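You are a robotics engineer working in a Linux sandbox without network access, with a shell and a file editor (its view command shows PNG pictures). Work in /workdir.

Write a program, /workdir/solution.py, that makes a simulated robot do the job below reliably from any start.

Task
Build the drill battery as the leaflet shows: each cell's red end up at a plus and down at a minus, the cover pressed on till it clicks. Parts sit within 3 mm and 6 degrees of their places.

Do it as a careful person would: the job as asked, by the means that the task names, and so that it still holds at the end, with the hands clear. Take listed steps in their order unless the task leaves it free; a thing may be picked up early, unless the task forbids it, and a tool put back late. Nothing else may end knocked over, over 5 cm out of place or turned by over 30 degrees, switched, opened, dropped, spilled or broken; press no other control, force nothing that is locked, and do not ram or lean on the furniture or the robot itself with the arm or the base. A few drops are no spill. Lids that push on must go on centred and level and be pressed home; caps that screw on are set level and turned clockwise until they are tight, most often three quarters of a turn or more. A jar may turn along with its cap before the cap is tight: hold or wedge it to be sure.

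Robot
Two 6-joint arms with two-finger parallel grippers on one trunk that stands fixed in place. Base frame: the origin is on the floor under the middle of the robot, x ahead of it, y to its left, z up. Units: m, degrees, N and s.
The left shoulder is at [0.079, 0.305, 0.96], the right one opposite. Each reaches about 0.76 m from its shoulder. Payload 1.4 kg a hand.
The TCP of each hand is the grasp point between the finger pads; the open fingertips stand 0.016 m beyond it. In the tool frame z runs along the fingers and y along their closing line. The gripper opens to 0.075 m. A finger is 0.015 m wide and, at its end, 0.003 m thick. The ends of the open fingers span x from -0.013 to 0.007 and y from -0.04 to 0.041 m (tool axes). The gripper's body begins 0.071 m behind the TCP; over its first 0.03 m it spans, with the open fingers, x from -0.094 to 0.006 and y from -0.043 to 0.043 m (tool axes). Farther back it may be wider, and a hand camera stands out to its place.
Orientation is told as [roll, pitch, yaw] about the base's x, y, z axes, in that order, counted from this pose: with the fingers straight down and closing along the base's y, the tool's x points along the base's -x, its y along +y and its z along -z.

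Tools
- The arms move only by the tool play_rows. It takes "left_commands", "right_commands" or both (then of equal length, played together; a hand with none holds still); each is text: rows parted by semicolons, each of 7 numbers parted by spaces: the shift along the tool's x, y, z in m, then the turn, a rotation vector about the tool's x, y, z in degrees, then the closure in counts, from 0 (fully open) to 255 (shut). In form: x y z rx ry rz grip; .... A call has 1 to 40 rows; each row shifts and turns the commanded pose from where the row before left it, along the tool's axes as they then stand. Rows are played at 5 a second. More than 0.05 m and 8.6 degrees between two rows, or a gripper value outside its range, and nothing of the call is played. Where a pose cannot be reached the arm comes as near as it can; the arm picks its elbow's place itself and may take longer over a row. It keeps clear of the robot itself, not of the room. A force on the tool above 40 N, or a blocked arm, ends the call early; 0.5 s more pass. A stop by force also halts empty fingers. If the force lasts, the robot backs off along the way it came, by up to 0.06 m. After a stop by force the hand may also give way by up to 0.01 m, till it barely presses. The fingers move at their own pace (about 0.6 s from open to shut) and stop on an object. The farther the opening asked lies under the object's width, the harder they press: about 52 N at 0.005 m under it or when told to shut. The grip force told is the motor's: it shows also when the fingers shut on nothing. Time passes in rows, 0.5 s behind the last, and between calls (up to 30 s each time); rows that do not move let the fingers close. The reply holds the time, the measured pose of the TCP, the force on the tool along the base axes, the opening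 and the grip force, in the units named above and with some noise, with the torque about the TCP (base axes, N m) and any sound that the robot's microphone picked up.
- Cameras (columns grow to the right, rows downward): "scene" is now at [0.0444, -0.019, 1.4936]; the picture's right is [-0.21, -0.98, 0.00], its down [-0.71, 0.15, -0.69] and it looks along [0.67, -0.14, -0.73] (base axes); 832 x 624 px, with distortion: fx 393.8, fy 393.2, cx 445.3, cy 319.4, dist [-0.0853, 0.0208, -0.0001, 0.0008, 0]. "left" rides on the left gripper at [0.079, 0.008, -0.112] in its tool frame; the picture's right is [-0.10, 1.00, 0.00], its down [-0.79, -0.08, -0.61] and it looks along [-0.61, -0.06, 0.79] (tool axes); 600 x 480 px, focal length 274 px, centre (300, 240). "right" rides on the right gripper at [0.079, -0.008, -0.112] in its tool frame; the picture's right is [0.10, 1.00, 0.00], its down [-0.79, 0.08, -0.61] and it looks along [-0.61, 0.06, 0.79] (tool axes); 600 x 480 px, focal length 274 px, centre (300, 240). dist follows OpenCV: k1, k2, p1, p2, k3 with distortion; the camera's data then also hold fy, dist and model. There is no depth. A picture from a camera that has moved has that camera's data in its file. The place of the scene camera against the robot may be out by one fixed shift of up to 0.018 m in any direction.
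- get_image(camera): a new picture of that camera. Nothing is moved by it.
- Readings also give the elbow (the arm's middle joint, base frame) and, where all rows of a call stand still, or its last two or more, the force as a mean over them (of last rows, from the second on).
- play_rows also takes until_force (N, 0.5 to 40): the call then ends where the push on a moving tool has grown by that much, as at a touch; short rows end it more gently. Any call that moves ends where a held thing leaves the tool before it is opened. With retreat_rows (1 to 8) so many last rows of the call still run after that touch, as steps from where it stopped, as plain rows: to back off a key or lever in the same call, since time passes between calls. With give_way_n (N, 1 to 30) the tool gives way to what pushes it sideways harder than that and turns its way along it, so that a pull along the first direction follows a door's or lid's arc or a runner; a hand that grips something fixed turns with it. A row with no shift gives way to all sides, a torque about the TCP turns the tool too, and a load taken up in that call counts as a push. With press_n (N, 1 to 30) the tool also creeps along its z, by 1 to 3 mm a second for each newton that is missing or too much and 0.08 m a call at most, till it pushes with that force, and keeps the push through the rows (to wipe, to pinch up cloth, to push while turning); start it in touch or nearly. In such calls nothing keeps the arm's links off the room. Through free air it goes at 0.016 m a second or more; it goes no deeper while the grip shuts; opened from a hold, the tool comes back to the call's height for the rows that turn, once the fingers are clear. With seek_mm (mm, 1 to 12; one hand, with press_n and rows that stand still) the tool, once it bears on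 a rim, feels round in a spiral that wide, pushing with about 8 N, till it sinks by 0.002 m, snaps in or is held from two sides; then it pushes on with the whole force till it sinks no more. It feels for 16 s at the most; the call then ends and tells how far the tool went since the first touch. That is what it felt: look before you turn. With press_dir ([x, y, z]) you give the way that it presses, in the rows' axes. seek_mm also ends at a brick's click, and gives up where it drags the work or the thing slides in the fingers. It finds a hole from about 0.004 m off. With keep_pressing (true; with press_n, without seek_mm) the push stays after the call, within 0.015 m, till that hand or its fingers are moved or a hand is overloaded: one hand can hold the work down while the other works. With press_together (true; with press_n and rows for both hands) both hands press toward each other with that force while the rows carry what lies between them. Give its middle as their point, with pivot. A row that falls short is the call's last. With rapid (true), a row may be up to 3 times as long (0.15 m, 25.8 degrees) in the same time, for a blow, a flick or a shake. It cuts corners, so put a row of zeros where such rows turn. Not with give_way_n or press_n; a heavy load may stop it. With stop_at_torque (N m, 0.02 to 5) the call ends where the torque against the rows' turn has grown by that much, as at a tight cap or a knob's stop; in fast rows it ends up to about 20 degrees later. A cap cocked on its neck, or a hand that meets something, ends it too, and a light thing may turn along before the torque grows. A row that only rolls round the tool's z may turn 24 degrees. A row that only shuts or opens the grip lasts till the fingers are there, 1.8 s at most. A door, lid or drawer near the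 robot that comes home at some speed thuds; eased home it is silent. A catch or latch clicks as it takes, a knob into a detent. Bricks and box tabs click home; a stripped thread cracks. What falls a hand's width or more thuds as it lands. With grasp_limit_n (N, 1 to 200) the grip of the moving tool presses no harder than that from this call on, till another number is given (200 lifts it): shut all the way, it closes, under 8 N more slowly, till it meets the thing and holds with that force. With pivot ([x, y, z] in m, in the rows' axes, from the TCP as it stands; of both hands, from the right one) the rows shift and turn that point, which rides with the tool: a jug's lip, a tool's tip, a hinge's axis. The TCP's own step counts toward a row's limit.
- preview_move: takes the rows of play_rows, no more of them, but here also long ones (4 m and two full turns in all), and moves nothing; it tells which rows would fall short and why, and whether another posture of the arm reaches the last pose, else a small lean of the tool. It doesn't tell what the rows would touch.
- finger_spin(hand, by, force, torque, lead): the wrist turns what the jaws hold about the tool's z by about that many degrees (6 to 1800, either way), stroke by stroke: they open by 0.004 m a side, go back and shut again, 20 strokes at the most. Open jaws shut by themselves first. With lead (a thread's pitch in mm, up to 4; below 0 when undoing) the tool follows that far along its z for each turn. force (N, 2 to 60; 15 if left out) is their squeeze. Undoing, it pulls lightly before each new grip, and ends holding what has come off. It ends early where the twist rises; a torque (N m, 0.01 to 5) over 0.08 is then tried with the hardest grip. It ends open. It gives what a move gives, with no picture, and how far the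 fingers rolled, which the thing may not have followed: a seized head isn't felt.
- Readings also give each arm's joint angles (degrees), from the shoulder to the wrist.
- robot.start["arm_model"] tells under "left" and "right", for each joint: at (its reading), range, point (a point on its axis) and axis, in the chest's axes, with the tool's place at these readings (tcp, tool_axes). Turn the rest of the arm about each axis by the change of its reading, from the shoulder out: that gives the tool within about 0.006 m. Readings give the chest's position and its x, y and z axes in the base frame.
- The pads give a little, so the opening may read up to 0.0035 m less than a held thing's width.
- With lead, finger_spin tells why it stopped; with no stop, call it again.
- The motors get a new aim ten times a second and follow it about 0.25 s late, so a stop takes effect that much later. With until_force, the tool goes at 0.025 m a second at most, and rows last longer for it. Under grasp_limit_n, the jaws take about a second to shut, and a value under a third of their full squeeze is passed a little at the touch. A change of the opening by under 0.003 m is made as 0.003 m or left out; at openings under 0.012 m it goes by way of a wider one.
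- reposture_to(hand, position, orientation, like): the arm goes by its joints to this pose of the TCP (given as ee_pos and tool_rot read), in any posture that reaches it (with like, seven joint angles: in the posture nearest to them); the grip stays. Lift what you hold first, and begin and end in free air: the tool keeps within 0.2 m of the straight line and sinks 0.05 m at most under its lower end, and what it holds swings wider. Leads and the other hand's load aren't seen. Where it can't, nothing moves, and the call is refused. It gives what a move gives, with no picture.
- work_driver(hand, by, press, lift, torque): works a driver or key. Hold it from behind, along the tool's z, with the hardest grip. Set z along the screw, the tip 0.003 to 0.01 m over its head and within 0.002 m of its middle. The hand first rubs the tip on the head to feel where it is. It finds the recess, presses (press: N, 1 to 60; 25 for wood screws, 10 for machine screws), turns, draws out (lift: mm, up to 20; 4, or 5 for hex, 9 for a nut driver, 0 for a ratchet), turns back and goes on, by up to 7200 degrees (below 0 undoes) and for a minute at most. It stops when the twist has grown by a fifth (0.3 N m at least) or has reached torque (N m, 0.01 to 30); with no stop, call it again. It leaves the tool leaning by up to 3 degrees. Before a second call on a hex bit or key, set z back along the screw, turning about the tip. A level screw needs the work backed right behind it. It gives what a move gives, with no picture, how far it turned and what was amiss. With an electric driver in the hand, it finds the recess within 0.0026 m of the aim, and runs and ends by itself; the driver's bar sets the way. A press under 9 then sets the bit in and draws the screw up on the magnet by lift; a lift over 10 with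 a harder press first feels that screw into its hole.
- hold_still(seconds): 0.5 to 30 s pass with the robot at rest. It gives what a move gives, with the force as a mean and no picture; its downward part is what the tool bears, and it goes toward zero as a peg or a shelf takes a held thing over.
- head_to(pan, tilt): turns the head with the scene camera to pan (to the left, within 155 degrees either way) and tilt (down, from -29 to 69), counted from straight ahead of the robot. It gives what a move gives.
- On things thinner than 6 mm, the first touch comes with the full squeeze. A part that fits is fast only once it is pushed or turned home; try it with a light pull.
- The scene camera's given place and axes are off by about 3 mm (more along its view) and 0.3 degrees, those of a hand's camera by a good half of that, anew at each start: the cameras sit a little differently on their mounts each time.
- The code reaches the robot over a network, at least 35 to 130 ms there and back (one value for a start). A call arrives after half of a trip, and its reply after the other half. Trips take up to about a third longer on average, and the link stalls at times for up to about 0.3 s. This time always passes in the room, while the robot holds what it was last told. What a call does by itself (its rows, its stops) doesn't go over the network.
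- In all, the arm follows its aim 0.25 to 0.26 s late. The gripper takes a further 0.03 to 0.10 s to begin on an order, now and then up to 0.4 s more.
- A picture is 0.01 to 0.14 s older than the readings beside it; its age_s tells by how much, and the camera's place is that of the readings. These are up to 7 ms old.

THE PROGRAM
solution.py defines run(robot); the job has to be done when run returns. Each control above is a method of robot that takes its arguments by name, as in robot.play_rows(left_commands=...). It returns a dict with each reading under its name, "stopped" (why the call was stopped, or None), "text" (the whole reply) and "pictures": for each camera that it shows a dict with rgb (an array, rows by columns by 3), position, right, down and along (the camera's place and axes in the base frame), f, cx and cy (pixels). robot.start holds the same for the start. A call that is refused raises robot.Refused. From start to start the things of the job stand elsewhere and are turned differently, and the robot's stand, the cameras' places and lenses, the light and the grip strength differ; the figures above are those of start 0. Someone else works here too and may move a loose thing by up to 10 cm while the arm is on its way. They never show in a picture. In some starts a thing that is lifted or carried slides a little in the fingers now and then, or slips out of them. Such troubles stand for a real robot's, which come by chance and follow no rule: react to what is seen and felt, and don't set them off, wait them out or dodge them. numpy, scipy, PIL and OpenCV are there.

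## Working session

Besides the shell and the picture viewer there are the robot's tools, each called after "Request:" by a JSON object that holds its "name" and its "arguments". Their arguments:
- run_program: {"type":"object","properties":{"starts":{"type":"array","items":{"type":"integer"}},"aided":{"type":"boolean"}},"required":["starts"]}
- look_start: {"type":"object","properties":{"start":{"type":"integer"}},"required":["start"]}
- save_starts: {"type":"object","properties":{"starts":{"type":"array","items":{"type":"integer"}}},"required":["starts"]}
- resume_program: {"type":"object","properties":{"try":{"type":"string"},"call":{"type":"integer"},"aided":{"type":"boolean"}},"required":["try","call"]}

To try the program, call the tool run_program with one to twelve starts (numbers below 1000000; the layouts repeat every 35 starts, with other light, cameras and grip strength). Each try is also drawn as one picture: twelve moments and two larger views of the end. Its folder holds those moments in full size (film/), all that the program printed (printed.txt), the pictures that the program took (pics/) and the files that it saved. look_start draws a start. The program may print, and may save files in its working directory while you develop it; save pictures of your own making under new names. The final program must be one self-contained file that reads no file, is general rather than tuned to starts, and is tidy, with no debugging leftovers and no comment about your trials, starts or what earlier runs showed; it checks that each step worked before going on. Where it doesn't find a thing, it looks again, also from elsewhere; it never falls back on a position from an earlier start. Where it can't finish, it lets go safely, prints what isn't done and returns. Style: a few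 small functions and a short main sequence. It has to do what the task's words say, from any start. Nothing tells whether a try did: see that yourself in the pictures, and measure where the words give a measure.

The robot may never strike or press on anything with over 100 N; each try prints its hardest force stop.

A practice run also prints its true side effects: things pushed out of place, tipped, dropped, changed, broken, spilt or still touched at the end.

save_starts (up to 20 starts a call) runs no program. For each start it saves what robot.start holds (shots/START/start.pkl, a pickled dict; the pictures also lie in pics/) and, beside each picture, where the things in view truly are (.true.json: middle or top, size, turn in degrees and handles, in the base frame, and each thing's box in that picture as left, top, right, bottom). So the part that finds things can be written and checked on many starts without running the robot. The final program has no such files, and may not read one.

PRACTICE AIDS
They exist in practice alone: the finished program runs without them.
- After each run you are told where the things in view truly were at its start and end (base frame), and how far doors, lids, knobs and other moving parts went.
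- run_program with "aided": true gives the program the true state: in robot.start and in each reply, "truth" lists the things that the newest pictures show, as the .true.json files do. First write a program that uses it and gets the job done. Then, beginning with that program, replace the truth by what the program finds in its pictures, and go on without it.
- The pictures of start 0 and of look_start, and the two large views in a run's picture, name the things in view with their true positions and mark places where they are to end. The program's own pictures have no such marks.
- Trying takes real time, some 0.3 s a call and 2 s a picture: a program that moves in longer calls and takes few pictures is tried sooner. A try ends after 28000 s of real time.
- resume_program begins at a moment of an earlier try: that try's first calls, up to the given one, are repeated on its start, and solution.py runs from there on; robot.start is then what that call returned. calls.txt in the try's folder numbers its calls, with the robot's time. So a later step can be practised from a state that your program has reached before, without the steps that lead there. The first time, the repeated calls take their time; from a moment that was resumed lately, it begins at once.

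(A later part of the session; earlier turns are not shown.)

View /workdir/v/a.png

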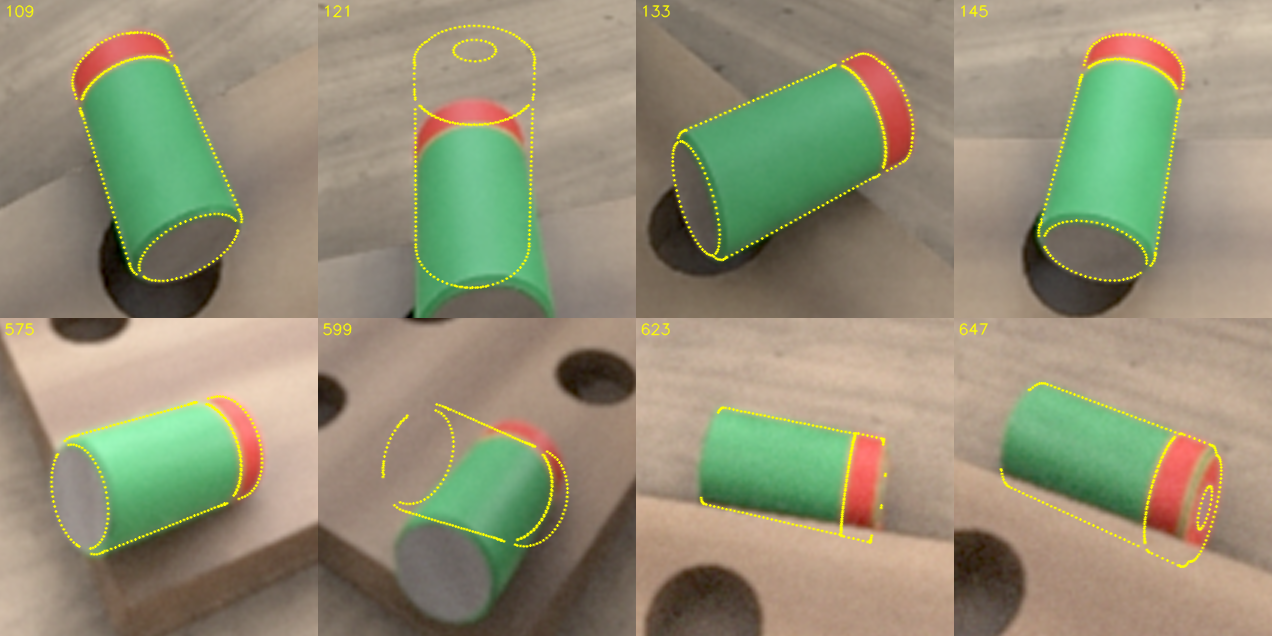

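```bash
cd /workdir && ls parts && cat build.py && cat parts/a_geometry.py parts/b_shapes.py parts/c_vision.py
```

```text
a_geometry.py
b_shapes.py
c_vision.py
d_arm.py
e_survey.py
f_plan.py
g_job.py
z_debug.py
import glob,sys,re
final='final' in sys.argv
extra=[a for a in sys.argv[1:] if a.endswith('.py')]
files=sorted(glob.glob('/workdir/parts/[a-y]_*.py'))+extra+([] if final else ['/workdir/parts/z_debug.py'])
text='\n\n'.join(open(f).read() for f in files)
if final: text=''.join(l for l in text.splitlines(True) if '#DBG' not in l)
open('/workdir/solution.py','w').write(text);compile(text,'solution.py','exec');print(len(text.splitlines()),'lines')
"""Builds the drill battery: two rows of cells, the link board, then the cover.

Poses are 4 x 4 matrices in metres; angles are in degrees; the parts' sizes are in millimetres.
"""
from collections import Counter, namedtuple
from contextlib import suppress
from copy import copy
from itertools import cycle, islice, product

import cv2
import numpy as np
from numpy.linalg import inv, norm
from scipy.optimize import least_squares
from scipy.spatial.transform import Rotation


class Setback(Exception):
    """A step did not work out."""


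# ---------------------------------------------------------------- geometry

def shift(x=0.0, y=0.0, z=0.0):
    T = np.tile(np.eye(4), np.broadcast(x, y, z).shape + (1, 1))
    T[..., 0, 3], T[..., 1, 3], T[..., 2, 3] = x, y, z
    return T


def turn(axis, degrees):
    i, j = {"x": (1, 2), "y": (2, 0), "z": (0, 1)}[axis]
    angle = np.radians(degrees)
    T = np.tile(np.eye(4), np.shape(angle) + (1, 1))
    T[..., i, i] = T[..., j, j] = np.cos(angle)
    T[..., j, i], T[..., i, j] = np.sin(angle), -np.sin(angle)
    return T


def pose(position, rotation):
    T = shift(*position)
    T[:3, :3] = rotation.as_matrix()
    return T


def twist(T):
    """A pose as six numbers: shift, then rotation vector in radians."""
    return np.concatenate([T[..., :3, 3], Rotation.from_matrix(T[..., :3, :3]).as_rotvec()], -1)


def untwist(six):
    return pose(six[:3], Rotation.from_rotvec(six[3:]))


def carry(T, points):
    return np.asarray(points) @ np.swapaxes(T[..., :3, :3], -1, -2) + T[..., None, :3, 3]


def unit(v):
    return v / (norm(v, axis=-1, keepdims=True) + 1e-12)


def yaw_of(T):
    return np.degrees(np.arctan2(T[1, 0], T[0, 0]))


def lean_of(T):
    return np.degrees(np.arccos(min(T[2, 2], 1.0)))


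def level(T, z):
    return shift(T[0, 3], T[1, 3], z) @ turn("z", yaw_of(T))


def apart(A, B):
    return norm(A[:2, 3] - B[:2, 3])


# ---------------------------------------------------------------- kinematics

DOWN = turn("y", 180)
WRIST_TO_TCP = shift(0.044, 0, 0.1663)
LOWEST = np.array([-140, -80, 27, -84, 8, -113.0])
HIGHEST = np.array([100, 112, 168, 84, 172, 113.0])


def forward(sign, q):
    """The tool's pose for joint angles q of the left (sign 1) or right (sign -1) arm."""
    q = np.moveaxis(q, -1, 0)
    return (shift(0.06, 0.3 * sign, 0.96) @ turn("z", -sign * q[0]) @ shift(0.02) @ turn("y", q[1])
            @ shift(z=0.264) @ turn("y", q[2] - 90) @ shift(0.245, 0, 0.06) @ turn("y", q[3] - 90)
            @ shift(z=-0.074) @ turn("x", sign * (q[4] - 90)) @ turn("z", sign * q[5]) @ DOWN @ WRIST_TO_TCP)


def inverse(sign, T):
    """Joint angles for tool poses; a pose beyond reach gets a stretched elbow."""
    x, y, z = np.moveaxis((T @ inv(WRIST_TO_TCP))[..., :3, 3] - [0.06, 0.3 * sign, 0.96], -1, 0)
    swing = np.degrees(np.arctan2(y, x))
    M = turn("z", -swing) @ T @ DOWN
    pitch = np.arctan2(M[..., 0, 2], M[..., 2, 2])
    out, up = np.hypot(x, y) - 0.02 + 0.074 * np.sin(pitch), z + 0.074 * np.cos(pitch)
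    upper, fore = 0.264, np.hypot(0.245, 0.06)
    bend = np.arccos(np.clip((out ** 2 + up ** 2 - upper ** 2 - fore ** 2) / (2 * upper * fore), -1, 1))
    shoulder = np.arctan2(out, up) - np.arctan2(fore * np.sin(bend), upper + fore * np.cos(bend))
    elbow = bend + np.arctan2(0.06, 0.245)
    side = np.pi / 2 - sign * np.arcsin(np.clip(M[..., 1, 2], -1, 1))
    roll = sign * np.arctan2(M[..., 1, 0], M[..., 1, 1])
    angles = [np.radians(-sign * swing), shoulder, elbow, pitch + np.pi - shoulder - elbow, side, roll]
    return np.degrees(np.stack(angles, -1))
# ---------------------------------------------------------------- shapes

Solid = namedtuple("Solid", "round frame half colour")

BLACK, PIT, GREY, SILVER = (36, 36, 40), (12, 12, 14), (65, 66, 70), (150, 150, 158)
WHITE, RED, GREEN, ORANGE = (190, 190, 195), (165, 35, 30), (22, 90, 38), (180, 80, 35)
BEIGE, SLATE, WOOD, UNKNOWN = (200, 198, 180), (85, 88, 110), (102, 85, 70), (0, 0, 0)


def box(x, y, z, colour=UNKNOWN):
    low, high = np.array([x, y, z]).T / 1000
    return Solid(False, shift(*(low + high) / 2), np.abs(high - low) / 2, colour)


def rod(x, y, z, width, colour=UNKNOWN, lying=0):
    frame = shift(*np.array([x, y, np.mean(z)]) / 1000) @ turn("x", lying)
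    return Solid(True, frame, np.array([width, width, z[1] - z[0]]) / 2000, colour)


def placed(shape, T):
    return [solid._replace(frame=T @ solid.frame) for solid in shape]


def corners(shape):
    signs = np.array(list(product((1, -1), repeat=3)))
    return np.vstack([carry(solid.frame, signs * solid.half) for solid in shape])


def distance(points, solid):
    """How far each point lies outside the solid."""
    local = np.abs((points - solid.frame[:3, 3]) @ solid.frame[:3, :3])
    if solid.round:
        local[..., 0], local[..., 1] = np.hypot(local[..., 0], local[..., 1]), -1
    over = local - solid.half
    return norm(over.clip(0), axis=-1) + over.max(-1).clip(None, 0)


BENCH, BLOCK_HEIGHT = 0.74, 0.016
CELL_LENGTH, FLOOR, MOUTH, POST_TOP, LEDGE = 0.043, 0.004, 0.0298, 0.056, 0.0226
CENTRE = shift(z=CELL_LENGTH / 2)
FLIP = CENTRE @ turn("x", 180) @ inv(CENTRE)

Pocket = namedtuple("Pocket", "x y plus")
ROWS = [[Pocket(25 * k, 12.4 * side, (k % 2 == 0) == (side < 0)) for k in range(-2, 3)] for side in (1, -1)]


def case_shape():
    """The red post stands at -x, the white one at +x."""
    shape = [box((-61.9, 61.9), (-24.7, 24.7), (0, 3.7), PIT), box((-61.9, 61.9), (-0.6, 0.6), (0, 28.8), PIT),
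             rod(-68, 0, (29.8, 54.5), 8, RED), rod(68, 0, (29.8, 54.5), 5, (250, 250, 250))]
    shape += [box((x - 0.6, x + 0.6), (-24.7, 24.7), (0, 28.8), PIT) for x in (-37.5, -12.5, 12.5, 37.5)]
    for s in (1, -1):
        shape += [box((-77, 77), (s * 24.7, s * 30), (0, 22.6), BLACK),
                  box((s * 61.9, s * 77), (-30, 30), (0, 22.6), BLACK),
                  box((-74.2, 74.2), (s * 24.7, s * 27), (22.6, 29.8), BLACK),
                  box((s * 61.9, s * 74.2), (-27, 27), (22.6, 29.8), BLACK),
                  box((-61.9, 61.9), (s * 24.69, s * 24.7), (0, 29.79), PIT),
                  box((s * 61.89, s * 61.9), (-24.7, 24.7), (0, 29.79), PIT)]
    for x, y, plus in ROWS[0] + ROWS[1]:
        shape += [rod(x, 30.4 * np.sign(y), (13.4, 13.5), 14, RED if plus else WHITE, lying=90),
                  rod(x, y, (3.75, 3.85), 18, (110, 20, 20) if plus else GREY)]
    return shape


def cell_shape():
    return [rod(0, 0, (0, 0.1), 19.6, SILVER), rod(0, 0, (1.4, 34.8), 22.4, GREEN), rod(0, 0, (34.8, 41.4), 22.7, RED),
            rod(0, 0, (42.8, 42.9), 19.7, RED), rod(0, 0, (42.9, 43), 8, SILVER)]


def board_shape():
    shape = [box((-73.5, 73.5), (-24.8, 24.8), (0, 2), ORANGE), box((-35.6, -14.4), (-7.6, 7.6), (2, 48.7), BLACK),
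             rod(-68, 0, (2, 2.1), 9.2, (70, 58, 45)), rod(68, 0, (2, 2.1), 6.2, (70, 58, 45))]
    shape += [box((x - 4, x + 4), (-17, 17), (2, 2.1), WHITE) for x in (-50, 0, 25, 50)]
    return shape + [box((-31, -19), (s * 7.6, s * 8.1), (32.6, 46.6), (200, 130, 30)) for s in (1, -1)]


def cover_shape():
    return [box((-77, 77), (-30, 30), (0, 37), BEIGE), box((-41, -9), (-13, 13), (37, 59.8), BEIGE),
            box((-37.2, -12.8), (-9.1, 9.1), (59.8, 59.9), (70, 68, 55)), box((4, 64), (-17, 17), (37, 37.1), SLATE)]


def leaflet_shape():
    """The leaning sheet with its drawings; the origin lies in the middle of its front foot."""
    drawings = [(170, 217, 106, 195), (162, 227, 6, 96), (167, 223, -93, -4), (157, 230, -192, -104),
                (22, 97, 105, 195), (27, 120, -45, 93), (41, 97, -195, -57)]
    sheet = [box((0, 302), (-210, 210), (-2, 0), (170, 160, 150))]
    return placed(sheet + [box(d[:2], d[2:], (0, 1), GREY) for d in drawings], turn("y", -60))


Kind = namedtuple("Kind", "name shape hull")
PLUS_CELL = Kind("cell with its red end up", cell_shape(), [rod(0, 0, (0, 43), 22)])
MINUS_CELL = Kind("cell with its red end down", placed(cell_shape(), FLIP), PLUS_CELL.hull)
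CASE = Kind("case", case_shape(),
            [box((-77, 77), (-30, 30), (0, 30)), rod(-68, 0, (0, 56), 8), rod(68, 0, (0, 56), 5)])
BOARD = Kind("link board", board_shape(),
             [box((-73.5, 73.5), (-25, 25), (0, 2)), box((-35.6, -14.4), (-7.7, 7.7), (2, 50))])
COVER = Kind("cover", cover_shape(),
             [box((-77, 77), (-30, 30), (0, 37)), box((-41, -9), (-13, 13), (37, 60))])
MAT = Kind("mat", [box((-75, 75), (-130, 130), (0, 3), (70, 95, 120))], [])
LEAFLET = Kind("leaflet", leaflet_shape(), placed([box((0, 305), (-215, 215), (-90, 5))], turn("y", -60)))
CELLS = (PLUS_CELL, MINUS_CELL)
SOCKET = rod(0, 0, (0, 13), 23.5)
PLATFORM = box((-300, 155), (-450, 450), (700, 900))

FINGER = np.array([(7, 0, 16), (7, 3, 16), (-8, 0, 16), (-8, 3, 16), (8, 0, -60), (8, 22, -52), (4, 26, -70),
                   (-68, 0, -70), (-68, 8, -70), (-68, 0, -36), (-68, 8, -36)]) / 1000


def fingers(width):
    """The corners of both fingers in the tool's frame."""
    return [(FINGER + [0, width / 2, 0]) * [1, side, 1] for side in (1, -1)]


PALM = np.array(list(product((-0.094, 0.012), (-0.055, 0.055), (-0.062, -0.1))))
# ---------------------------------------------------------------- fitting shapes to pictures

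Edges = namedtuple("Edges", "points tangents change")
Fit = namedtuple("Fit", "pose score")
GAMMA = 2.2


def camera_pose(picture):
    return pose(picture["position"], Rotation.from_matrix(np.c_[picture["right"], picture["down"], picture["along"]]))


class View:
    """An undistorted picture, its camera's pose, and a mask of the pixels that show the room."""

    def __init__(self, picture):
        self.pose = camera_pose(picture)
        self.focal = np.array([picture["f"], picture.get("fy", picture["f"])])
        self.centre = np.array([picture["cx"], picture["cy"]]) - 0.5
        lens = np.vstack([np.c_[np.diag(self.focal), self.centre], [0, 0, 1]])
        rgb = np.ascontiguousarray(picture["rgb"])
        self.rgb = cv2.undistort(rgb, lens, np.array(picture.get("dist", np.zeros(5)))).astype(np.float32)
        self.free = np.pad(np.ones(np.array(rgb.shape[:2]) - 8, np.uint8), 4)

    def pixels(self, points):
        return points[..., :2] / np.maximum(points[..., 2:], 1e-3) * self.focal + self.centre

    def rays(self, uv):
        return unit(np.concatenate([(uv - self.centre) / self.focal, np.ones_like(uv[..., :1])], -1))

    def without(self, T, clouds):
        """The same view, with the hull of each cloud of points (at pose T in the base frame) masked out."""
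        view = copy(self)
        view.free = self.free.copy()
        for points in clouds:
            hull = cv2.convexHull(np.rint(self.pixels(carry(inv(self.pose) @ T, points))).astype(np.int32))
            cv2.fillConvexPoly(view.free, hull, 0)
            cv2.polylines(view.free, [hull], True, 0, 5)
        return view

    def on_level(self, uv, z):
        """The point at height z that shows at a pixel."""
        ray = self.pose[:3, :3] @ self.rays(np.asarray(uv, float))
        return self.pose[:3, 3] + ray * (z - self.pose[2, 3]) / min(ray[2], -0.01)


def lookup(image, uv):
    u, v = np.moveaxis(np.rint(uv).astype(int), -1, 0)
    return image[v.clip(0, image.shape[0] - 1), u.clip(0, image.shape[1] - 1)]


def cast(solids, rays):
    """Distance to, and shaded colour of, the first solid on each ray from the origin."""
    depth, colour = np.full(len(rays), np.inf), np.tile(np.array(WOOD, float), (len(rays), 1))
    for solid in solids:
        eye, way = inv(solid.frame)[:3, 3], rays @ solid.frame[:3, :3] + 1e-12
        a, b = (-solid.half - eye) / way, (solid.half - eye) / way
        near, far = np.minimum(a, b), np.maximum(a, b)
        if solid.round:
            flat = (way[:, :2] ** 2).sum(1)
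            middle = -way[:, :2] @ eye[:2] / flat
            square = middle ** 2 - (eye[:2] @ eye[:2] - solid.half[0] ** 2) / flat
            chord = np.sqrt(np.abs(square)) * np.sign(square)
            near[:, :2], far[:, :2] = (middle - chord)[:, None], (middle + chord)[:, None]
        t = near.max(1)
        hit = (t < far.min(1)) & (t > 0) & (t < depth)
        depth[hit] = t[hit]
        colour[hit] = np.outer(np.where((near[hit, 2] == t[hit]) | solid.round, 1, 0.6), solid.colour)
    return depth, colour


def outline(solid, eye, gap):
    """Points along a solid's edges as seen from eye, and the edges' directions there."""
    def line(a, b):
        count = int(norm(b - a) / gap + 0.37)
        return a + np.outer((np.arange(count) + 0.5) / max(count, 1), b - a), np.tile(unit(b - a), (count, 1))

    half, thick = solid.half, solid.half[2] > 2e-4
    if solid.round:
        angles = np.linspace(0, 2 * np.pi, int(2 * np.pi * half[0] / gap) + 2, endpoint=False)
        ring = np.c_[np.cos(angles), np.sin(angles), 0 * angles]
        parts = [(half * (ring + [0, 0, end]), np.cross([0, 0, 1], ring)) for end in ((1, -1) if thick else (0,))]
        x, y, _ = carry(inv(solid.frame), [eye])[0]
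        for a in np.arctan2(y, x) + np.array([1, -1]) * np.arccos(half[0] / max(np.hypot(x, y), half[0])):
            parts.append(line(half * [np.cos(a), np.sin(a), -1], half * [np.cos(a), np.sin(a), 1]))
    else:
        ends = [(np.roll([-1, u, v], k), np.roll([1, u, v], k)) for k, u, v in product(range(3), (1, -1), (1, -1))]
        parts = [line(half * a, half * b) for a, b in ends if thick or a[2] > 0]
    points, tangents = (np.vstack(column) for column in zip(*parts))
    return carry(solid.frame, points), tangents @ solid.frame[:3, :3].T


def project(view, T, points, tangents):
    """The pixels of edge points, and the edges' normals in the picture."""
    uv = view.pixels(carry(T, points))
    along = unit(view.pixels(carry(T, points + 1e-4 * tangents)) - uv)
    return uv, np.c_[-along[:, 1], along[:, 0]]


def visible_edges(view, shape, T, others, gap):
    """The shape's edge points that show at pose T (camera frame), with the change of colour across each."""
    points, tangents = (np.vstack(column) for column in zip(*[outline(s, inv(T)[:3, 3], gap) for s in shape]))
    uv, normal = project(view, T, points, tangents)
    seen, solids = carry(T, points), placed(shape, T) + list(others)
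    i = np.flatnonzero((lookup(view.free, uv) > 0) & (seen[:, 2] > 0.02))
    i = i[cast(solids, unit(seen[i]))[0] > norm(seen[i], axis=1) - 4e-4]
    across = uv[i] + np.array([-1.8, -0.3, 0.3, 1.8])[:, None, None] * normal[i]
    colour = cast(solids, view.rays(across).reshape(-1, 3))[1].reshape(4, -1, 3)
    steps = np.diff(np.log(colour + 20), axis=0)
    keep = (np.abs(steps[::2]).max((0, 2)) < 0.5) & (colour.min((0, 2)) > 0) & (norm(steps[1], axis=1) > 0.4)
    change = steps[1][keep]
    hue = change - change.mean(1, keepdims=True)
    return Edges(points[i[keep]], tangents[i[keep]], np.where(norm(hue, axis=1, keepdims=True) > 0.5, hue, change))


def find_edges(view, edges, T, reach):
    """For each edge point, where along its normal the picture's edge lies, and how plain it is."""
    uv, normal = project(view, T, edges.points, edges.tangents)
    steps = np.arange(-reach - 2, reach + 2.01, 0.5)
    grid, along = uv[:, None] + steps[:, None] * normal[:, None], (normal[:, ::-1] * [1, -1])[:, None]
    rgb = np.mean([cv2.remap(view.rgb, np.float32(grid + k * along), None, cv2.INTER_CUBIC)
                   for k in (-1.2, 0, 1.2)], 0).clip(0)
    profile = np.einsum("nsc,nc->ns", np.log(rgb + 20), unit(edges.change))
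    rise, rows = profile[:, 6:-2] - profile[:, 2:-6], np.arange(len(uv))
    best = np.argmax(np.minimum(rise, 0.6) * (1 - 0.5 * (steps[4:-4] / reach) ** 2) + 0.05 * rise, 1)
    light = 1000 * (rgb / 255) ** GAMMA
    light -= light.mean(2, keepdims=True) * (np.abs(edges.change.sum(1)) < 1e-6)[:, None, None]
    for _ in range(3):
        window = light[rows[:, None], best[:, None] + np.arange(9)]
        gain = np.einsum("nsc,nc->ns", np.diff(window, axis=1), unit(window[:, 7] - window[:, 1]))
        gain = np.maximum(gain - 0.25 * gain.max(1, keepdims=True), 0) + 1e-6
        exact = best + gain @ (np.arange(8) - 3.5) / gain.sum(1)
        best = np.rint(exact).astype(int).clip(0, rise.shape[1] - 1)
    plain = (rise[rows, best] / np.clip(0.5 * norm(edges.change, axis=1), 0.3, 0.5)).clip(0, 1)
    return uv + (exact / 2 - reach)[:, None] * normal, normal, plain


def refine(view, shape, T, prior, slack, others=(), gap=0.002, reaches=(6, 4, 3, 2, 2)):
    """Pulls pose T (camera frame) onto the picture's edges; the score is the share of edges found."""
    stiffness = 1 / np.array(slack) ** 2
    for k, reach in enumerate(reaches):
        if k % 2 == 0:
            edges = visible_edges(view, shape, T, others, gap)
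        if len(edges.points) < 12:
            return Fit(T, 0.0)
        goal, normal, plain = find_edges(view, edges, T, reach)
        for scale in (reach / 2, reach / 3, reach / 5):
            trials = np.array([T] + [T @ untwist(1e-5 * step) for step in np.eye(6)])
            misses = ((goal - view.pixels(carry(trials, edges.points))) * normal).sum(-1)
            slopes, weight = (misses[0] - misses[1:]) / 1e-5, plain ** 2 / (1 + (misses[0] / scale) ** 2) ** 2
            pull = slopes @ (weight * misses[0]) + stiffness * twist(inv(T) @ prior)
            T = T @ untwist(np.linalg.solve(slopes * weight @ slopes.T + np.diag(stiffness), pull))
    return Fit(T, float(np.mean(plain * np.exp(-(misses[0] / 0.9) ** 2))))


def tones(rgb):
    """Logarithmic colours, in which hue counts for more than brightness."""
    logs = cv2.GaussianBlur(np.log(np.float32(rgb) + 20), (0, 0), 0.7)
    return logs - 0.5 * logs.mean(2, keepdims=True)


def match(view, shape, guesses, span, step):
    """Draws the shape at each guess (camera frame) and slides that over the picture by up to span pixels."""
    reach = int(span / step) + 1
    shown = np.where(view.free[..., None], view.rgb, np.median(view.rgb[view.free > 0][::20], axis=0))
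    small = cv2.resize(shown, None, fx=1 / step, fy=1 / step, interpolation=cv2.INTER_AREA)
    picture, fits = np.pad(tones(small), [[reach] * 2, [reach] * 2, [0, 0]], "edge"), []
    points = corners(shape)
    for T in guesses:
        uv = view.pixels(carry(T, points)) / step
        (left, top), (right, bottom) = np.clip([uv.min(0) - 2, uv.max(0) + 3], 0, small.shape[1::-1]).astype(int)
        if min(right - left, bottom - top) < 5:
            continue
        grid = (np.dstack(np.meshgrid(np.arange(left, right), np.arange(top, bottom))) + 0.5) * step - 0.5
        depth, colour = cast(placed(shape, T), view.rays(grid.reshape(-1, 2)))
        colour[colour.max(1) == 0] = WOOD
        mask = cv2.dilate(np.uint8(depth < np.inf).reshape(grid.shape[:2]), np.ones((5, 5))) * lookup(view.free, grid)
        window = picture[top:bottom + 2 * reach, left:right + 2 * reach]
        scores = cv2.matchTemplate(window, tones(colour.reshape(*mask.shape, 3)), cv2.TM_CCOEFF_NORMED, mask=mask)
        _, score, _, where = cv2.minMaxLoc(np.where(np.abs(scores) < 1, scores, np.float32(0)))
        old, new = view.rays(grid.mean((0, 1)) + np.array([[reach, reach], where]) * step - reach * step)
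        fits.append(Fit(untwist(np.r_[0, 0, 0, np.cross(old, new)]) @ T, score))
    return sorted(fits, key=lambda fit: -fit.score)


def likeness(view, shape, T, points):
    """How well the shape at T (camera frame) explains the picture round the given points of it."""
    uv = view.pixels(carry(T, points))
    grid = np.dstack(np.meshgrid(*[np.arange(low, high) for low, high in zip(uv.min(0), uv.max(0))]))
    drawn = cast(placed(shape, T), view.rays(grid.reshape(-1, 2)))[1].reshape(*grid.shape[:2], 3)
    shown = tones(lookup(view.rgb, grid))
    return cv2.matchTemplate(shown, tones(drawn), cv2.TM_CCOEFF_NORMED, mask=lookup(view.free, grid))[0, 0]
```

```bash
cd /workdir && cat parts/d_arm.py parts/e_survey.py
```

```text
# ---------------------------------------------------------------- an arm

DRAG = np.array([0.6, 1.75, 1.15, 1.5, 1.2, 0.98])
BACKLASH = np.array([0.16, 0.08, 0.03, 0.05, 0.11, 0.08])
LEAST_STEP = np.array([0.2, 0.55, 0.45, 0.15, 0.12, 0.12])
SCATTER = np.array([0.13, 0.3, 0.3, 0.17, 0.13, 0.13])
STIFFNESS = np.radians([80, 80, 80, 10, 10, 10])
ERROR_SPREAD = np.r_[0.7, 1, 1, 4, 3, 3, [0.015] * 3, [0.002] * 3]
PARKED = np.array([-50, -5, 103, 72, 90, 0.0])
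WIDEST = 0.075


class Arm:
    """Moves one arm despite its joints' friction, and learns how far its readings are off.

    q holds the joint angles, way the sense in which each joint last moved, and aim the angles last commanded;
    each joint trails its aim by drag.
    errors holds six joint offsets, a shift of the arm's base and a shift of its camera.
    load is the thing in the fingers, and held its pose in the tool's frame; shunned lists postures that led to setbacks.
    """

    def __init__(self, robot, side):
        self.robot, self.side, self.sign = robot, side, 1 if side == "left" else -1
        self.way, self.drag, self.closure = np.zeros(6), DRAG.copy(), 0
        self.load, self.held, self.heard, self.shunned = None, None, "", []
        self.read(robot.start)
        self.aim = self.q.copy()
        self.mount = inv(forward(self.sign, self.q)) @ camera_pose(robot.start["pictures"][side])
        self.errors, self.sightings, self.centrings = np.zeros(12), [], []

    def read(self, reply):
        turned = Rotation.from_euler("xyz", reply[self.side + "_tool_rot"], degrees=True)
        self.q = inverse(self.sign, pose(reply[self.side + "_ee_pos"], turned) @ DOWN) - self.way * BACKLASH
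        self.width, self.reply = reply[self.side + "_width"], reply
        self.heard += reply["text"]

    def tool(self, q=None):
        return shift(*self.errors[6:9]) @ forward(self.sign, (self.q if q is None else q) + self.errors[:6])

    def eye(self):
        return shift(*self.errors[9:]) @ self.mount

    def joints(self, T):
        return inverse(self.sign, shift(*-self.errors[6:9]) @ T) - self.errors[:6]

    def cargo(self):
        """The corners of each solid of the load, in the tool's frame."""
        return [corners([solid]) for solid in self.load.hull(self.held)] if self.load else []

    def look(self):
        view = View(self.robot.get_image(camera=self.side)["pictures"][self.side])
        self.q = inverse(self.sign, view.pose @ inv(self.mount)) - self.way * BACKLASH
        view.pose = self.tool() @ self.eye()
        return view

    def calibrate(self):
        """Fits the errors to where things were seen, and to held things lying midway between the fingers."""
        def misfit(errors):
            self.errors = errors
            seen = twist(inv(known) @ self.tool(q) @ self.eye() @ found) / spread
            aside = [(self.eye() @ point)[1] / 3e-4 for point in self.centrings]
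            return np.r_[np.arcsinh(seen.ravel()), aside, errors / ERROR_SPREAD]

        q, found, known, spread = (np.array(column) for column in zip(*self.sightings))
        self.errors = least_squares(misfit, self.errors, x_scale=ERROR_SPREAD).x

    def play(self, aims, **options):
        """Commands the joint angles row by row, splitting rows that are too long."""
        route = [self.aim]
        for aim in aims:
            step = twist(inv(forward(self.sign, route[-1])) @ forward(self.sign, aim))
            count = int(max(norm(step[:3]) / 0.044, norm(step[3:]) / 0.135)) + 1
            route += list(np.linspace(route[-1], aim, count + 1)[1:])
        poses = forward(self.sign, np.array(route))
        steps = twist(inv(poses[:-1]) @ poses[1:]) * np.repeat([1, 180 / np.pi], 3)
        rows = [" ".join("%.6f" % value for value in step) + " %d" % self.closure for step in steps]
        for first in range(0, len(rows), 40):
            commands = {self.side + "_commands": ";".join(rows[first:first + 40])}
            self.read(self.robot.play_rows(**commands, **options))
            trace("play", self, route[min(first + 40, len(rows))], len(rows))  #DBG
            self.aim = route[min(first + 40, len(rows))]
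            if self.reply["stopped"]:
                self.aim = self.q.copy()
                raise Setback("the %s arm stopped: %s" % (self.side, self.reply["stopped"]))

    def follow(self, path, kick=0.0, doubt=0.008):
        """Moves along joint angles, leading each joint by its drag; a miss under doubt metres teaches the drag."""
        start, aims = self.q, []
        moving = np.abs(path - start).max(0) > 0.1
        for before, after in zip([start, *path], path):
            self.way = np.where(moving & (after != before), np.sign(after - before), self.way)
            aims.append(np.where(moving, after + self.way * self.drag, start + 0.5 * self.way * self.drag))
        self.play([aims[0] + kick * moving * self.way * self.drag, *aims[1:], aims[-1]])
        slid = self.way * (self.q - [start, *path][-min(len(path) + 1, 5)]) > 0.4
        excess = (path[-1] - self.q) * slid
        trace("follow", self, start, path[-1], self.way * moving, slid)  #DBG
        if norm((self.tool() - self.tool(path[-1]))[:3, 3]) < doubt:
            self.aim = self.aim - 0.45 * excess
            self.drag = (self.drag + 0.15 * self.way * excess.clip(-0.5, 0.5)).clip(0.5 * DRAG, 1.8 * DRAG)

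    def glide(self, goal, pace=0.012, doubt=0.008):
        """Moves the tool straight to the goal, by pace metres a row at most."""
        here = self.tool()
        step = twist(inv(here) @ goal)
        count = int(max(norm(step[:3]), 0.2 * norm(step[3:])) / pace) + 1
        line = np.array([here @ untwist(step * k / count) for k in range(1, count + 1)])
        self.follow(self.joints(line).clip(LOWEST - 2, HIGHEST + 2), doubt=doubt)

    def rise(self, height):
        self.glide(shift(z=height) @ self.tool(), doubt=0)

    def settle(self, goal, held, weights, tolerance):
        """Nudges as few joints as will do, till the held frame lies near the goal; returns how many nudges it took."""
        kick = np.array([0.2, 0.1, 0.1, 0.2, 0.2, 0.2])
        for attempt in range(7):
            misses = twist(inv(goal) @ self.tool(self.q + np.eye(7, 6, -1) * 0.1) @ held) * weights
            trace("settle", self, misses[0])  #DBG
            if norm(misses[0]) < tolerance * (1 + attempt / 8):
                break
            slopes, choices = (misses[1:] - misses[0]).T / 0.1, []
            for used in map(np.array, list(product((0, 1), repeat=6))[1:]):
                lever = slopes * used
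                step = -np.linalg.solve(lever.T @ lever + np.eye(6) * 1e-8, lever.T @ misses[0])
                step = np.sign(step) * np.maximum(np.abs(step), LEAST_STEP) * used
                choices.append((norm(misses[0] + slopes @ step) ** 2 + norm(SCATTER * lever) ** 2, step))
            start, step = self.q, min(choices, key=lambda choice: choice[0])[1]
            self.follow(np.array([start + step]), kick)
            kick += 0.12 * ((self.q - start) * step < 0.3 * step ** 2)
        return attempt

    def push(self, point, force):
        """Bears down with force newtons on a point fixed to the tool, by offsetting the soft joints' aims, and eases off."""
        heights = (self.tool(self.q + np.eye(7, 6, -1) * 0.1) @ [*point, 1])[:, 2]
        offset = force * (heights[0] - heights[1:]) / np.radians(0.1) / STIFFNESS
        self.way = np.sign(offset)
        aim = self.q + offset + np.clip(offset, -self.drag, self.drag)
        self.play([*np.linspace(self.aim, aim, 6)[1:], aim, aim, *np.linspace(aim, self.q, 4)])

    def set_opening(self, opening):
        self.closure = int(round(255 * (1 - min(opening, WIDEST) / WIDEST)))

    def grip(self, opening):
        self.set_opening(opening)
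        self.play([self.q + 0.5 * self.way * self.drag] * 2)
# ---------------------------------------------------------------- the bench as the head sees it

class Thing:
    """Something on the bench, with the parts fitted to it.

    charted is its pose as the head saw it, for as long as it has not been touched.
    """

    def __init__(self, kind, where=None):
        self.kind, self.pose, self.charted, self.parts = kind, where, where, []

    def hull(self, T):
        return placed(self.kind.hull + [solid for kind, seat in self.parts for solid in placed(kind.hull, seat)], T)

    def shape(self):
        return self.kind.shape + [solid for kind, seat in self.parts for solid in placed(kind.shape, seat)]


def grounded(view, T, z):
    """Slides a pose in the camera's frame along its ray to height z, and sets it level."""
    return shift(*view.on_level(view.pixels(T[:3, 3]), z)) @ turn("z", yaw_of(view.pose @ T))


def spot(view, shape, z, places, yaws, span, step):
    """Finds one thing that stands at height z, within span pixels of one of the places."""
    def search(poses, span, step):
        return match(view, shape, inv(view.pose) @ np.array(poses), span, step)

    rough = search([shift(x, y, z) @ turn("z", yaw) for x, y in places for yaw in yaws], span, step)
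    closer = [grounded(view, fit.pose, z) @ turn("z", yaw) for fit in rough[:5] for yaw in (-6, -3, 0, 3, 6)]
    if np.ptp(yaws) > 180:
        closer += [T @ turn("z", 180) for T in closer]
    best = search(closer, 3 * step, step // 2)[0]
    return Fit(grounded(view, best.pose, z), best.score)


def spot_cells(view, mat):
    """Takes each green blot near the mat for a standing cell, and tells by its top which way up it is."""
    logs = cv2.GaussianBlur(np.log(view.rgb + 20), (0, 0), 0.8)
    logs -= np.median(logs[view.free > 0], axis=0)
    red, green, blue = np.moveaxis(logs, 2, 0)
    blots = np.uint8(green - np.maximum(red, blue) > 0.16) * view.free
    _, _, stats, middles = cv2.connectedComponentsWithStats(blots)
    redness, cells = cv2.dilate(red - np.maximum(green, blue), np.ones((5, 5))), []
    for uv in middles[1:][stats[1:, cv2.CC_STAT_AREA] > 20]:
        x, y, _ = view.on_level(uv, BENCH + 0.026)
        if abs(x - mat.pose[0, 3]) > 0.35 or abs(y - mat.pose[1, 3]) > 0.55:
            continue
        top = view.pixels(carry(inv(view.pose), [(x, y, BENCH + 0.046)]))[0]
        kind, z = PLUS_CELL if lookup(redness, top) > 0.12 else MINUS_CELL, BENCH + 0.002
        fit = match(view, kind.shape + [SOCKET], [inv(view.pose) @ shift(x, y, z)], 4, 1)[0]
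        cells.append(Thing(kind, shift(*grounded(view, fit.pose, z)[:3, 3])))
    return cells


def chart(view, parts):
    """Finds the given parts in the head's picture; returns those found, the leaflet, the mat and the loose cells."""
    places = [(x, 0) for x in np.arange(0.45, 0.8, 0.06)]
    leaflet = Thing(LEAFLET, spot(view, LEAFLET.shape, BENCH, places, [0], 130, 4).pose)
    view = view.without(leaflet.pose @ turn("y", -60), [list(product((0.025, 0.31), (-0.2, 0.2), [0]))])
    x, y, _ = leaflet.pose[:3, 3]
    places, found = [(x - 0.17, y + side) for side in (-0.3, 0, 0.3)], []
    for part in parts:
        fit = spot(view, part.shape(), BENCH + 0.003 * (part.kind is CASE), places, range(0, 360, 15), 100, 2)
        note("chart", part.kind.name, round(fit.score, 2), mm(fit.pose))  #DBG
        if fit.score > 0.5:
            part.pose = part.charted = fit.pose
            found.append(part)
        if part in found and part.kind is CASE:
            view = view.without(part.pose, [corners([solid]) for solid in part.hull(np.eye(4))])
    mat = Thing(MAT, spot(view, MAT.shape, BENCH, [(x - 0.12, y)], [0], 80, 2).pose)
    return found + [leaflet, mat] + spot_cells(view, mat)
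```

```bash
cd /workdir && cat parts/f_plan.py parts/z_debug.py
```

```text
# ---------------------------------------------------------------- planning grips and ways

Grip = namedtuple("Grip", "point heading width opening")
Plan = namedtuple("Plan", "cost arm grip grasp start goal")

CELL_GRIP = Grip((0, 0, 38), 0, 0.022, 0.046)
GRIPS = {
    CASE.name: [Grip((0, 0, 19), h, 0.060, 0.075) for h in (0, 180)]
    + [Grip((x, 0, 45), h, width, 0.032) for x, width in ((-68, 0.008), (68, 0.005)) for h in range(0, 360, 30)],
    BOARD.name: [Grip((-25, 0, 36), h, 0.021, 0.044) for h in (90, 270)],
    COVER.name: [Grip((-25, 0, 52), h, 0.032, 0.054) for h in (90, 270)],
}
TILTS = np.r_[-45:55:5, 55:66:2.5]
SPINS = np.arange(0, 360, 15)
LIFT = 0.06


def grasp_pose(grip, tilt):
    """The tool's pose in the part's frame, with the fingers' ends on the grip's point."""
    return shift(*np.array(grip.point) / 1000) @ turn("z", grip.heading) @ turn("y", -tilt) @ DOWN @ shift(z=-0.008)


def hand_balls(width):
    """Centres (tool frame) and radii of balls that stand for the hand."""
    fingers_ = [a + share * (b - a) for f in fingers(width) for a, b in f[[(0, 4), (1, 5), (2, 9), (3, 10)], :]
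                for share in (0, 0.12, 0.3, 0.6, 1)]
    body = list(product((-0.094, -0.042, 0.01), (-0.046 - width / 2, -0.03, 0.03, 0.046 + width / 2), [-0.071]))
    bulk = [(0.079, 0, -0.112), (0.04, 0, -0.125), (-0.044, 0, -0.13), (-0.044, 0, -0.19)]
    return np.vstack([fingers_, body, bulk]), np.r_[np.zeros(len(fingers_) + len(body)), 0.018, 0.02, 0.05, 0.05]


def clearance(tools, width, solids, load=()):
    """The least gap between the hand (with the load's points) and the solids or the bench, for each tool pose.

    Low down, where a cell block may stand, the gap to the bench counts for less.
    """
    centres, radii = hand_balls(width)
    points = carry(tools, np.vstack([centres, *load]))
    radii = np.pad(radii, (0, points.shape[-2] - len(radii)))
    gaps = points[..., 2] - radii - BENCH
    gaps = np.maximum(gaps - BLOCK_HEIGHT, 0.25 * gaps)
    for solid in solids:
        near = distance(tools[..., :3, 3], solid) < 0.2
        gaps[near] = np.minimum(gaps[near], distance(points[near], solid) - radii)
    return gaps.min(-1)


def strain(arm, tools, slack):
    """How near tool poses bring the joints to their limits; infinite beyond them."""
    q = arm.joints(tools)
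    room = np.minimum(q - LOWEST, HIGHEST - q) + slack
    twisted = 0.4 * ((q[..., 4] - 90) / 90) ** 2 + 0.2 * (q[..., 5] / 110) ** 2
    stretched = ((55 - q[..., 2]).clip(0) / 22) ** 2
    shunned = sum(0.7 * np.exp(-(norm(q - posture, axis=-1) / 25) ** 2) for posture in arm.shunned)
    return np.where(room.min(-1) > 0, np.exp(-room / 8).sum(-1) + twisted + stretched + shunned, np.inf)


def stance_cost(arm, tools, rise, width, solids, slack=0):
    """The cost of coming down from rise above each tool pose; slack forgives so many degrees and millimetres."""
    cost = np.maximum(strain(arm, tools, slack), strain(arm, shift(z=rise) @ tools, slack))
    able = np.isfinite(cost)
    if solids and able.any():
        gap = np.min([clearance(shift(z=z) @ tools[able], width, solids) for z in (0, 0.02, rise)], 0) + slack / 1000
        cost[able] += np.where(gap > 0.001, 3 * np.exp(-gap / 0.005), np.inf)
    return cost


def spun(kind, poses):
    """The poses, and for a cell also each of them turned about its own axis."""
    return (np.reshape(poses, (-1, 1, 4, 4)) @ turn("z", SPINS if kind in CELLS else np.zeros(1))).reshape(-1, 4, 4)


def plan_transfers(arms, kind, start, goals, rise, solids):
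    """For each goal, the cheapest arm and grip that take a part there from start."""
    starts, plans = spun(kind, start), [Plan(np.inf, None, None, None, start, goal) for goal in goals]
    for arm, grip in product(arms, GRIPS.get(kind.name, [CELL_GRIP])):
        taking = stance_cost(arm, starts[:, None] @ grasp_pose(grip, TILTS), LIFT, grip.opening, solids)
        able = np.isfinite(taking.min(0))
        if not able.any():
            continue
        taking, grasps = taking[:, able], grasp_pose(grip, TILTS[able])
        total = (stance_cost(arm, goals[:, None] @ grasps, rise, grip.width + 0.01, solids) + taking.min(0)
                 + ((TILTS[able] - 10) / 35) ** 2 + 0.7 * (grip.width < 0.01))
        for n, k in enumerate(total.argmin(1)):
            if total[n, k] < plans[n].cost:
                plans[n] = Plan(total[n, k], arm, grip, grasps[k], starts[taking[:, k].argmin()], goals[n])
    return plans


def costs(plans):
    return np.array([plan.cost for plan in plans])


def cheapest(plans):
    return plans[costs(plans).argmin()]
import pickle as _pickle
_LOG=[];_TXT=[]
np.set_printoptions(precision=2,suppress=True,linewidth=200)
def mm(T):
    t=twist(T);return np.r_[t[:3]*1000,np.degrees(t[3:])].round(1)
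_ROBOT=[None,0,0.]
def note(*a):
    with open('notes.txt','a') as f: print('[%d %.0f]'%(_ROBOT[1],_ROBOT[2]),*a,file=f)
def trace(kind,arm,*a):
    r=arm.reply
    if kind=='play':
        _LOG.append((kind,arm.side,arm.q.copy(),a[0].copy(),r[arm.side+'_contact_force'],r[arm.side+'_wrist_torque'],r.get(arm.side+'_mean force'),_ROBOT[1]))
        extra=[l for l in r['text'].split('\n') if not l.startswith(("clock","left_","right_","chest","head ","left joints","right joints"))]
        if extra or r['stopped']: note('TEXT',r['stopped'],extra)
    else: _LOG.append((kind,arm.side,arm.drag.copy(),*a,_ROBOT[1]))
def _plain(x):
    if isinstance(x,Kind): return x.name
    if isinstance(x,Thing): return dict(kind=x.kind.name,pose=x.pose,parts=_plain(x.parts))
    if isinstance(x,Arm): return dict(side=x.side,q=x.q.copy(),aim=x.aim.copy(),errors=x.errors.copy(),mount=x.mount,width=x.width,drag=x.drag.copy())
    if isinstance(x,(tuple,list)): return [_plain(y) for y in x]
    return x.copy() if isinstance(x,np.ndarray) else x
def keep(*a): _LOG.append((*_plain(a),_ROBOT[1]))
class _Spy:
    def __init__(s,r): s.r=r;s.start=r.start;s.Refused=r.Refused;s.truth=r.start.get('truth')
    def __getattr__(s,n):
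        def call(**k):
            _ROBOT[1]+=1
            r=getattr(s.r,n)(**k);_ROBOT[2]=r.get('clock',_ROBOT[2])
            if n=='get_image':
                s.truth=r.get('truth');p=dict(r['pictures'][k['camera']])
                _LOG.append(('pic',k['camera'],p,s.truth,_ROBOT[1]))
            return r
        return call
_run=run
def run(robot):
    _ROBOT[0]=_Spy(robot)
    try: _run(_ROBOT[0])
    finally:
        for k,l in enumerate(_LOG):
            if l[0]=='pic': l[2]['rgb']=cv2.imencode('.png',np.ascontiguousarray(l[2]['rgb']))[1]
        _pickle.dump(_LOG,open('log.pkl','wb'))
```

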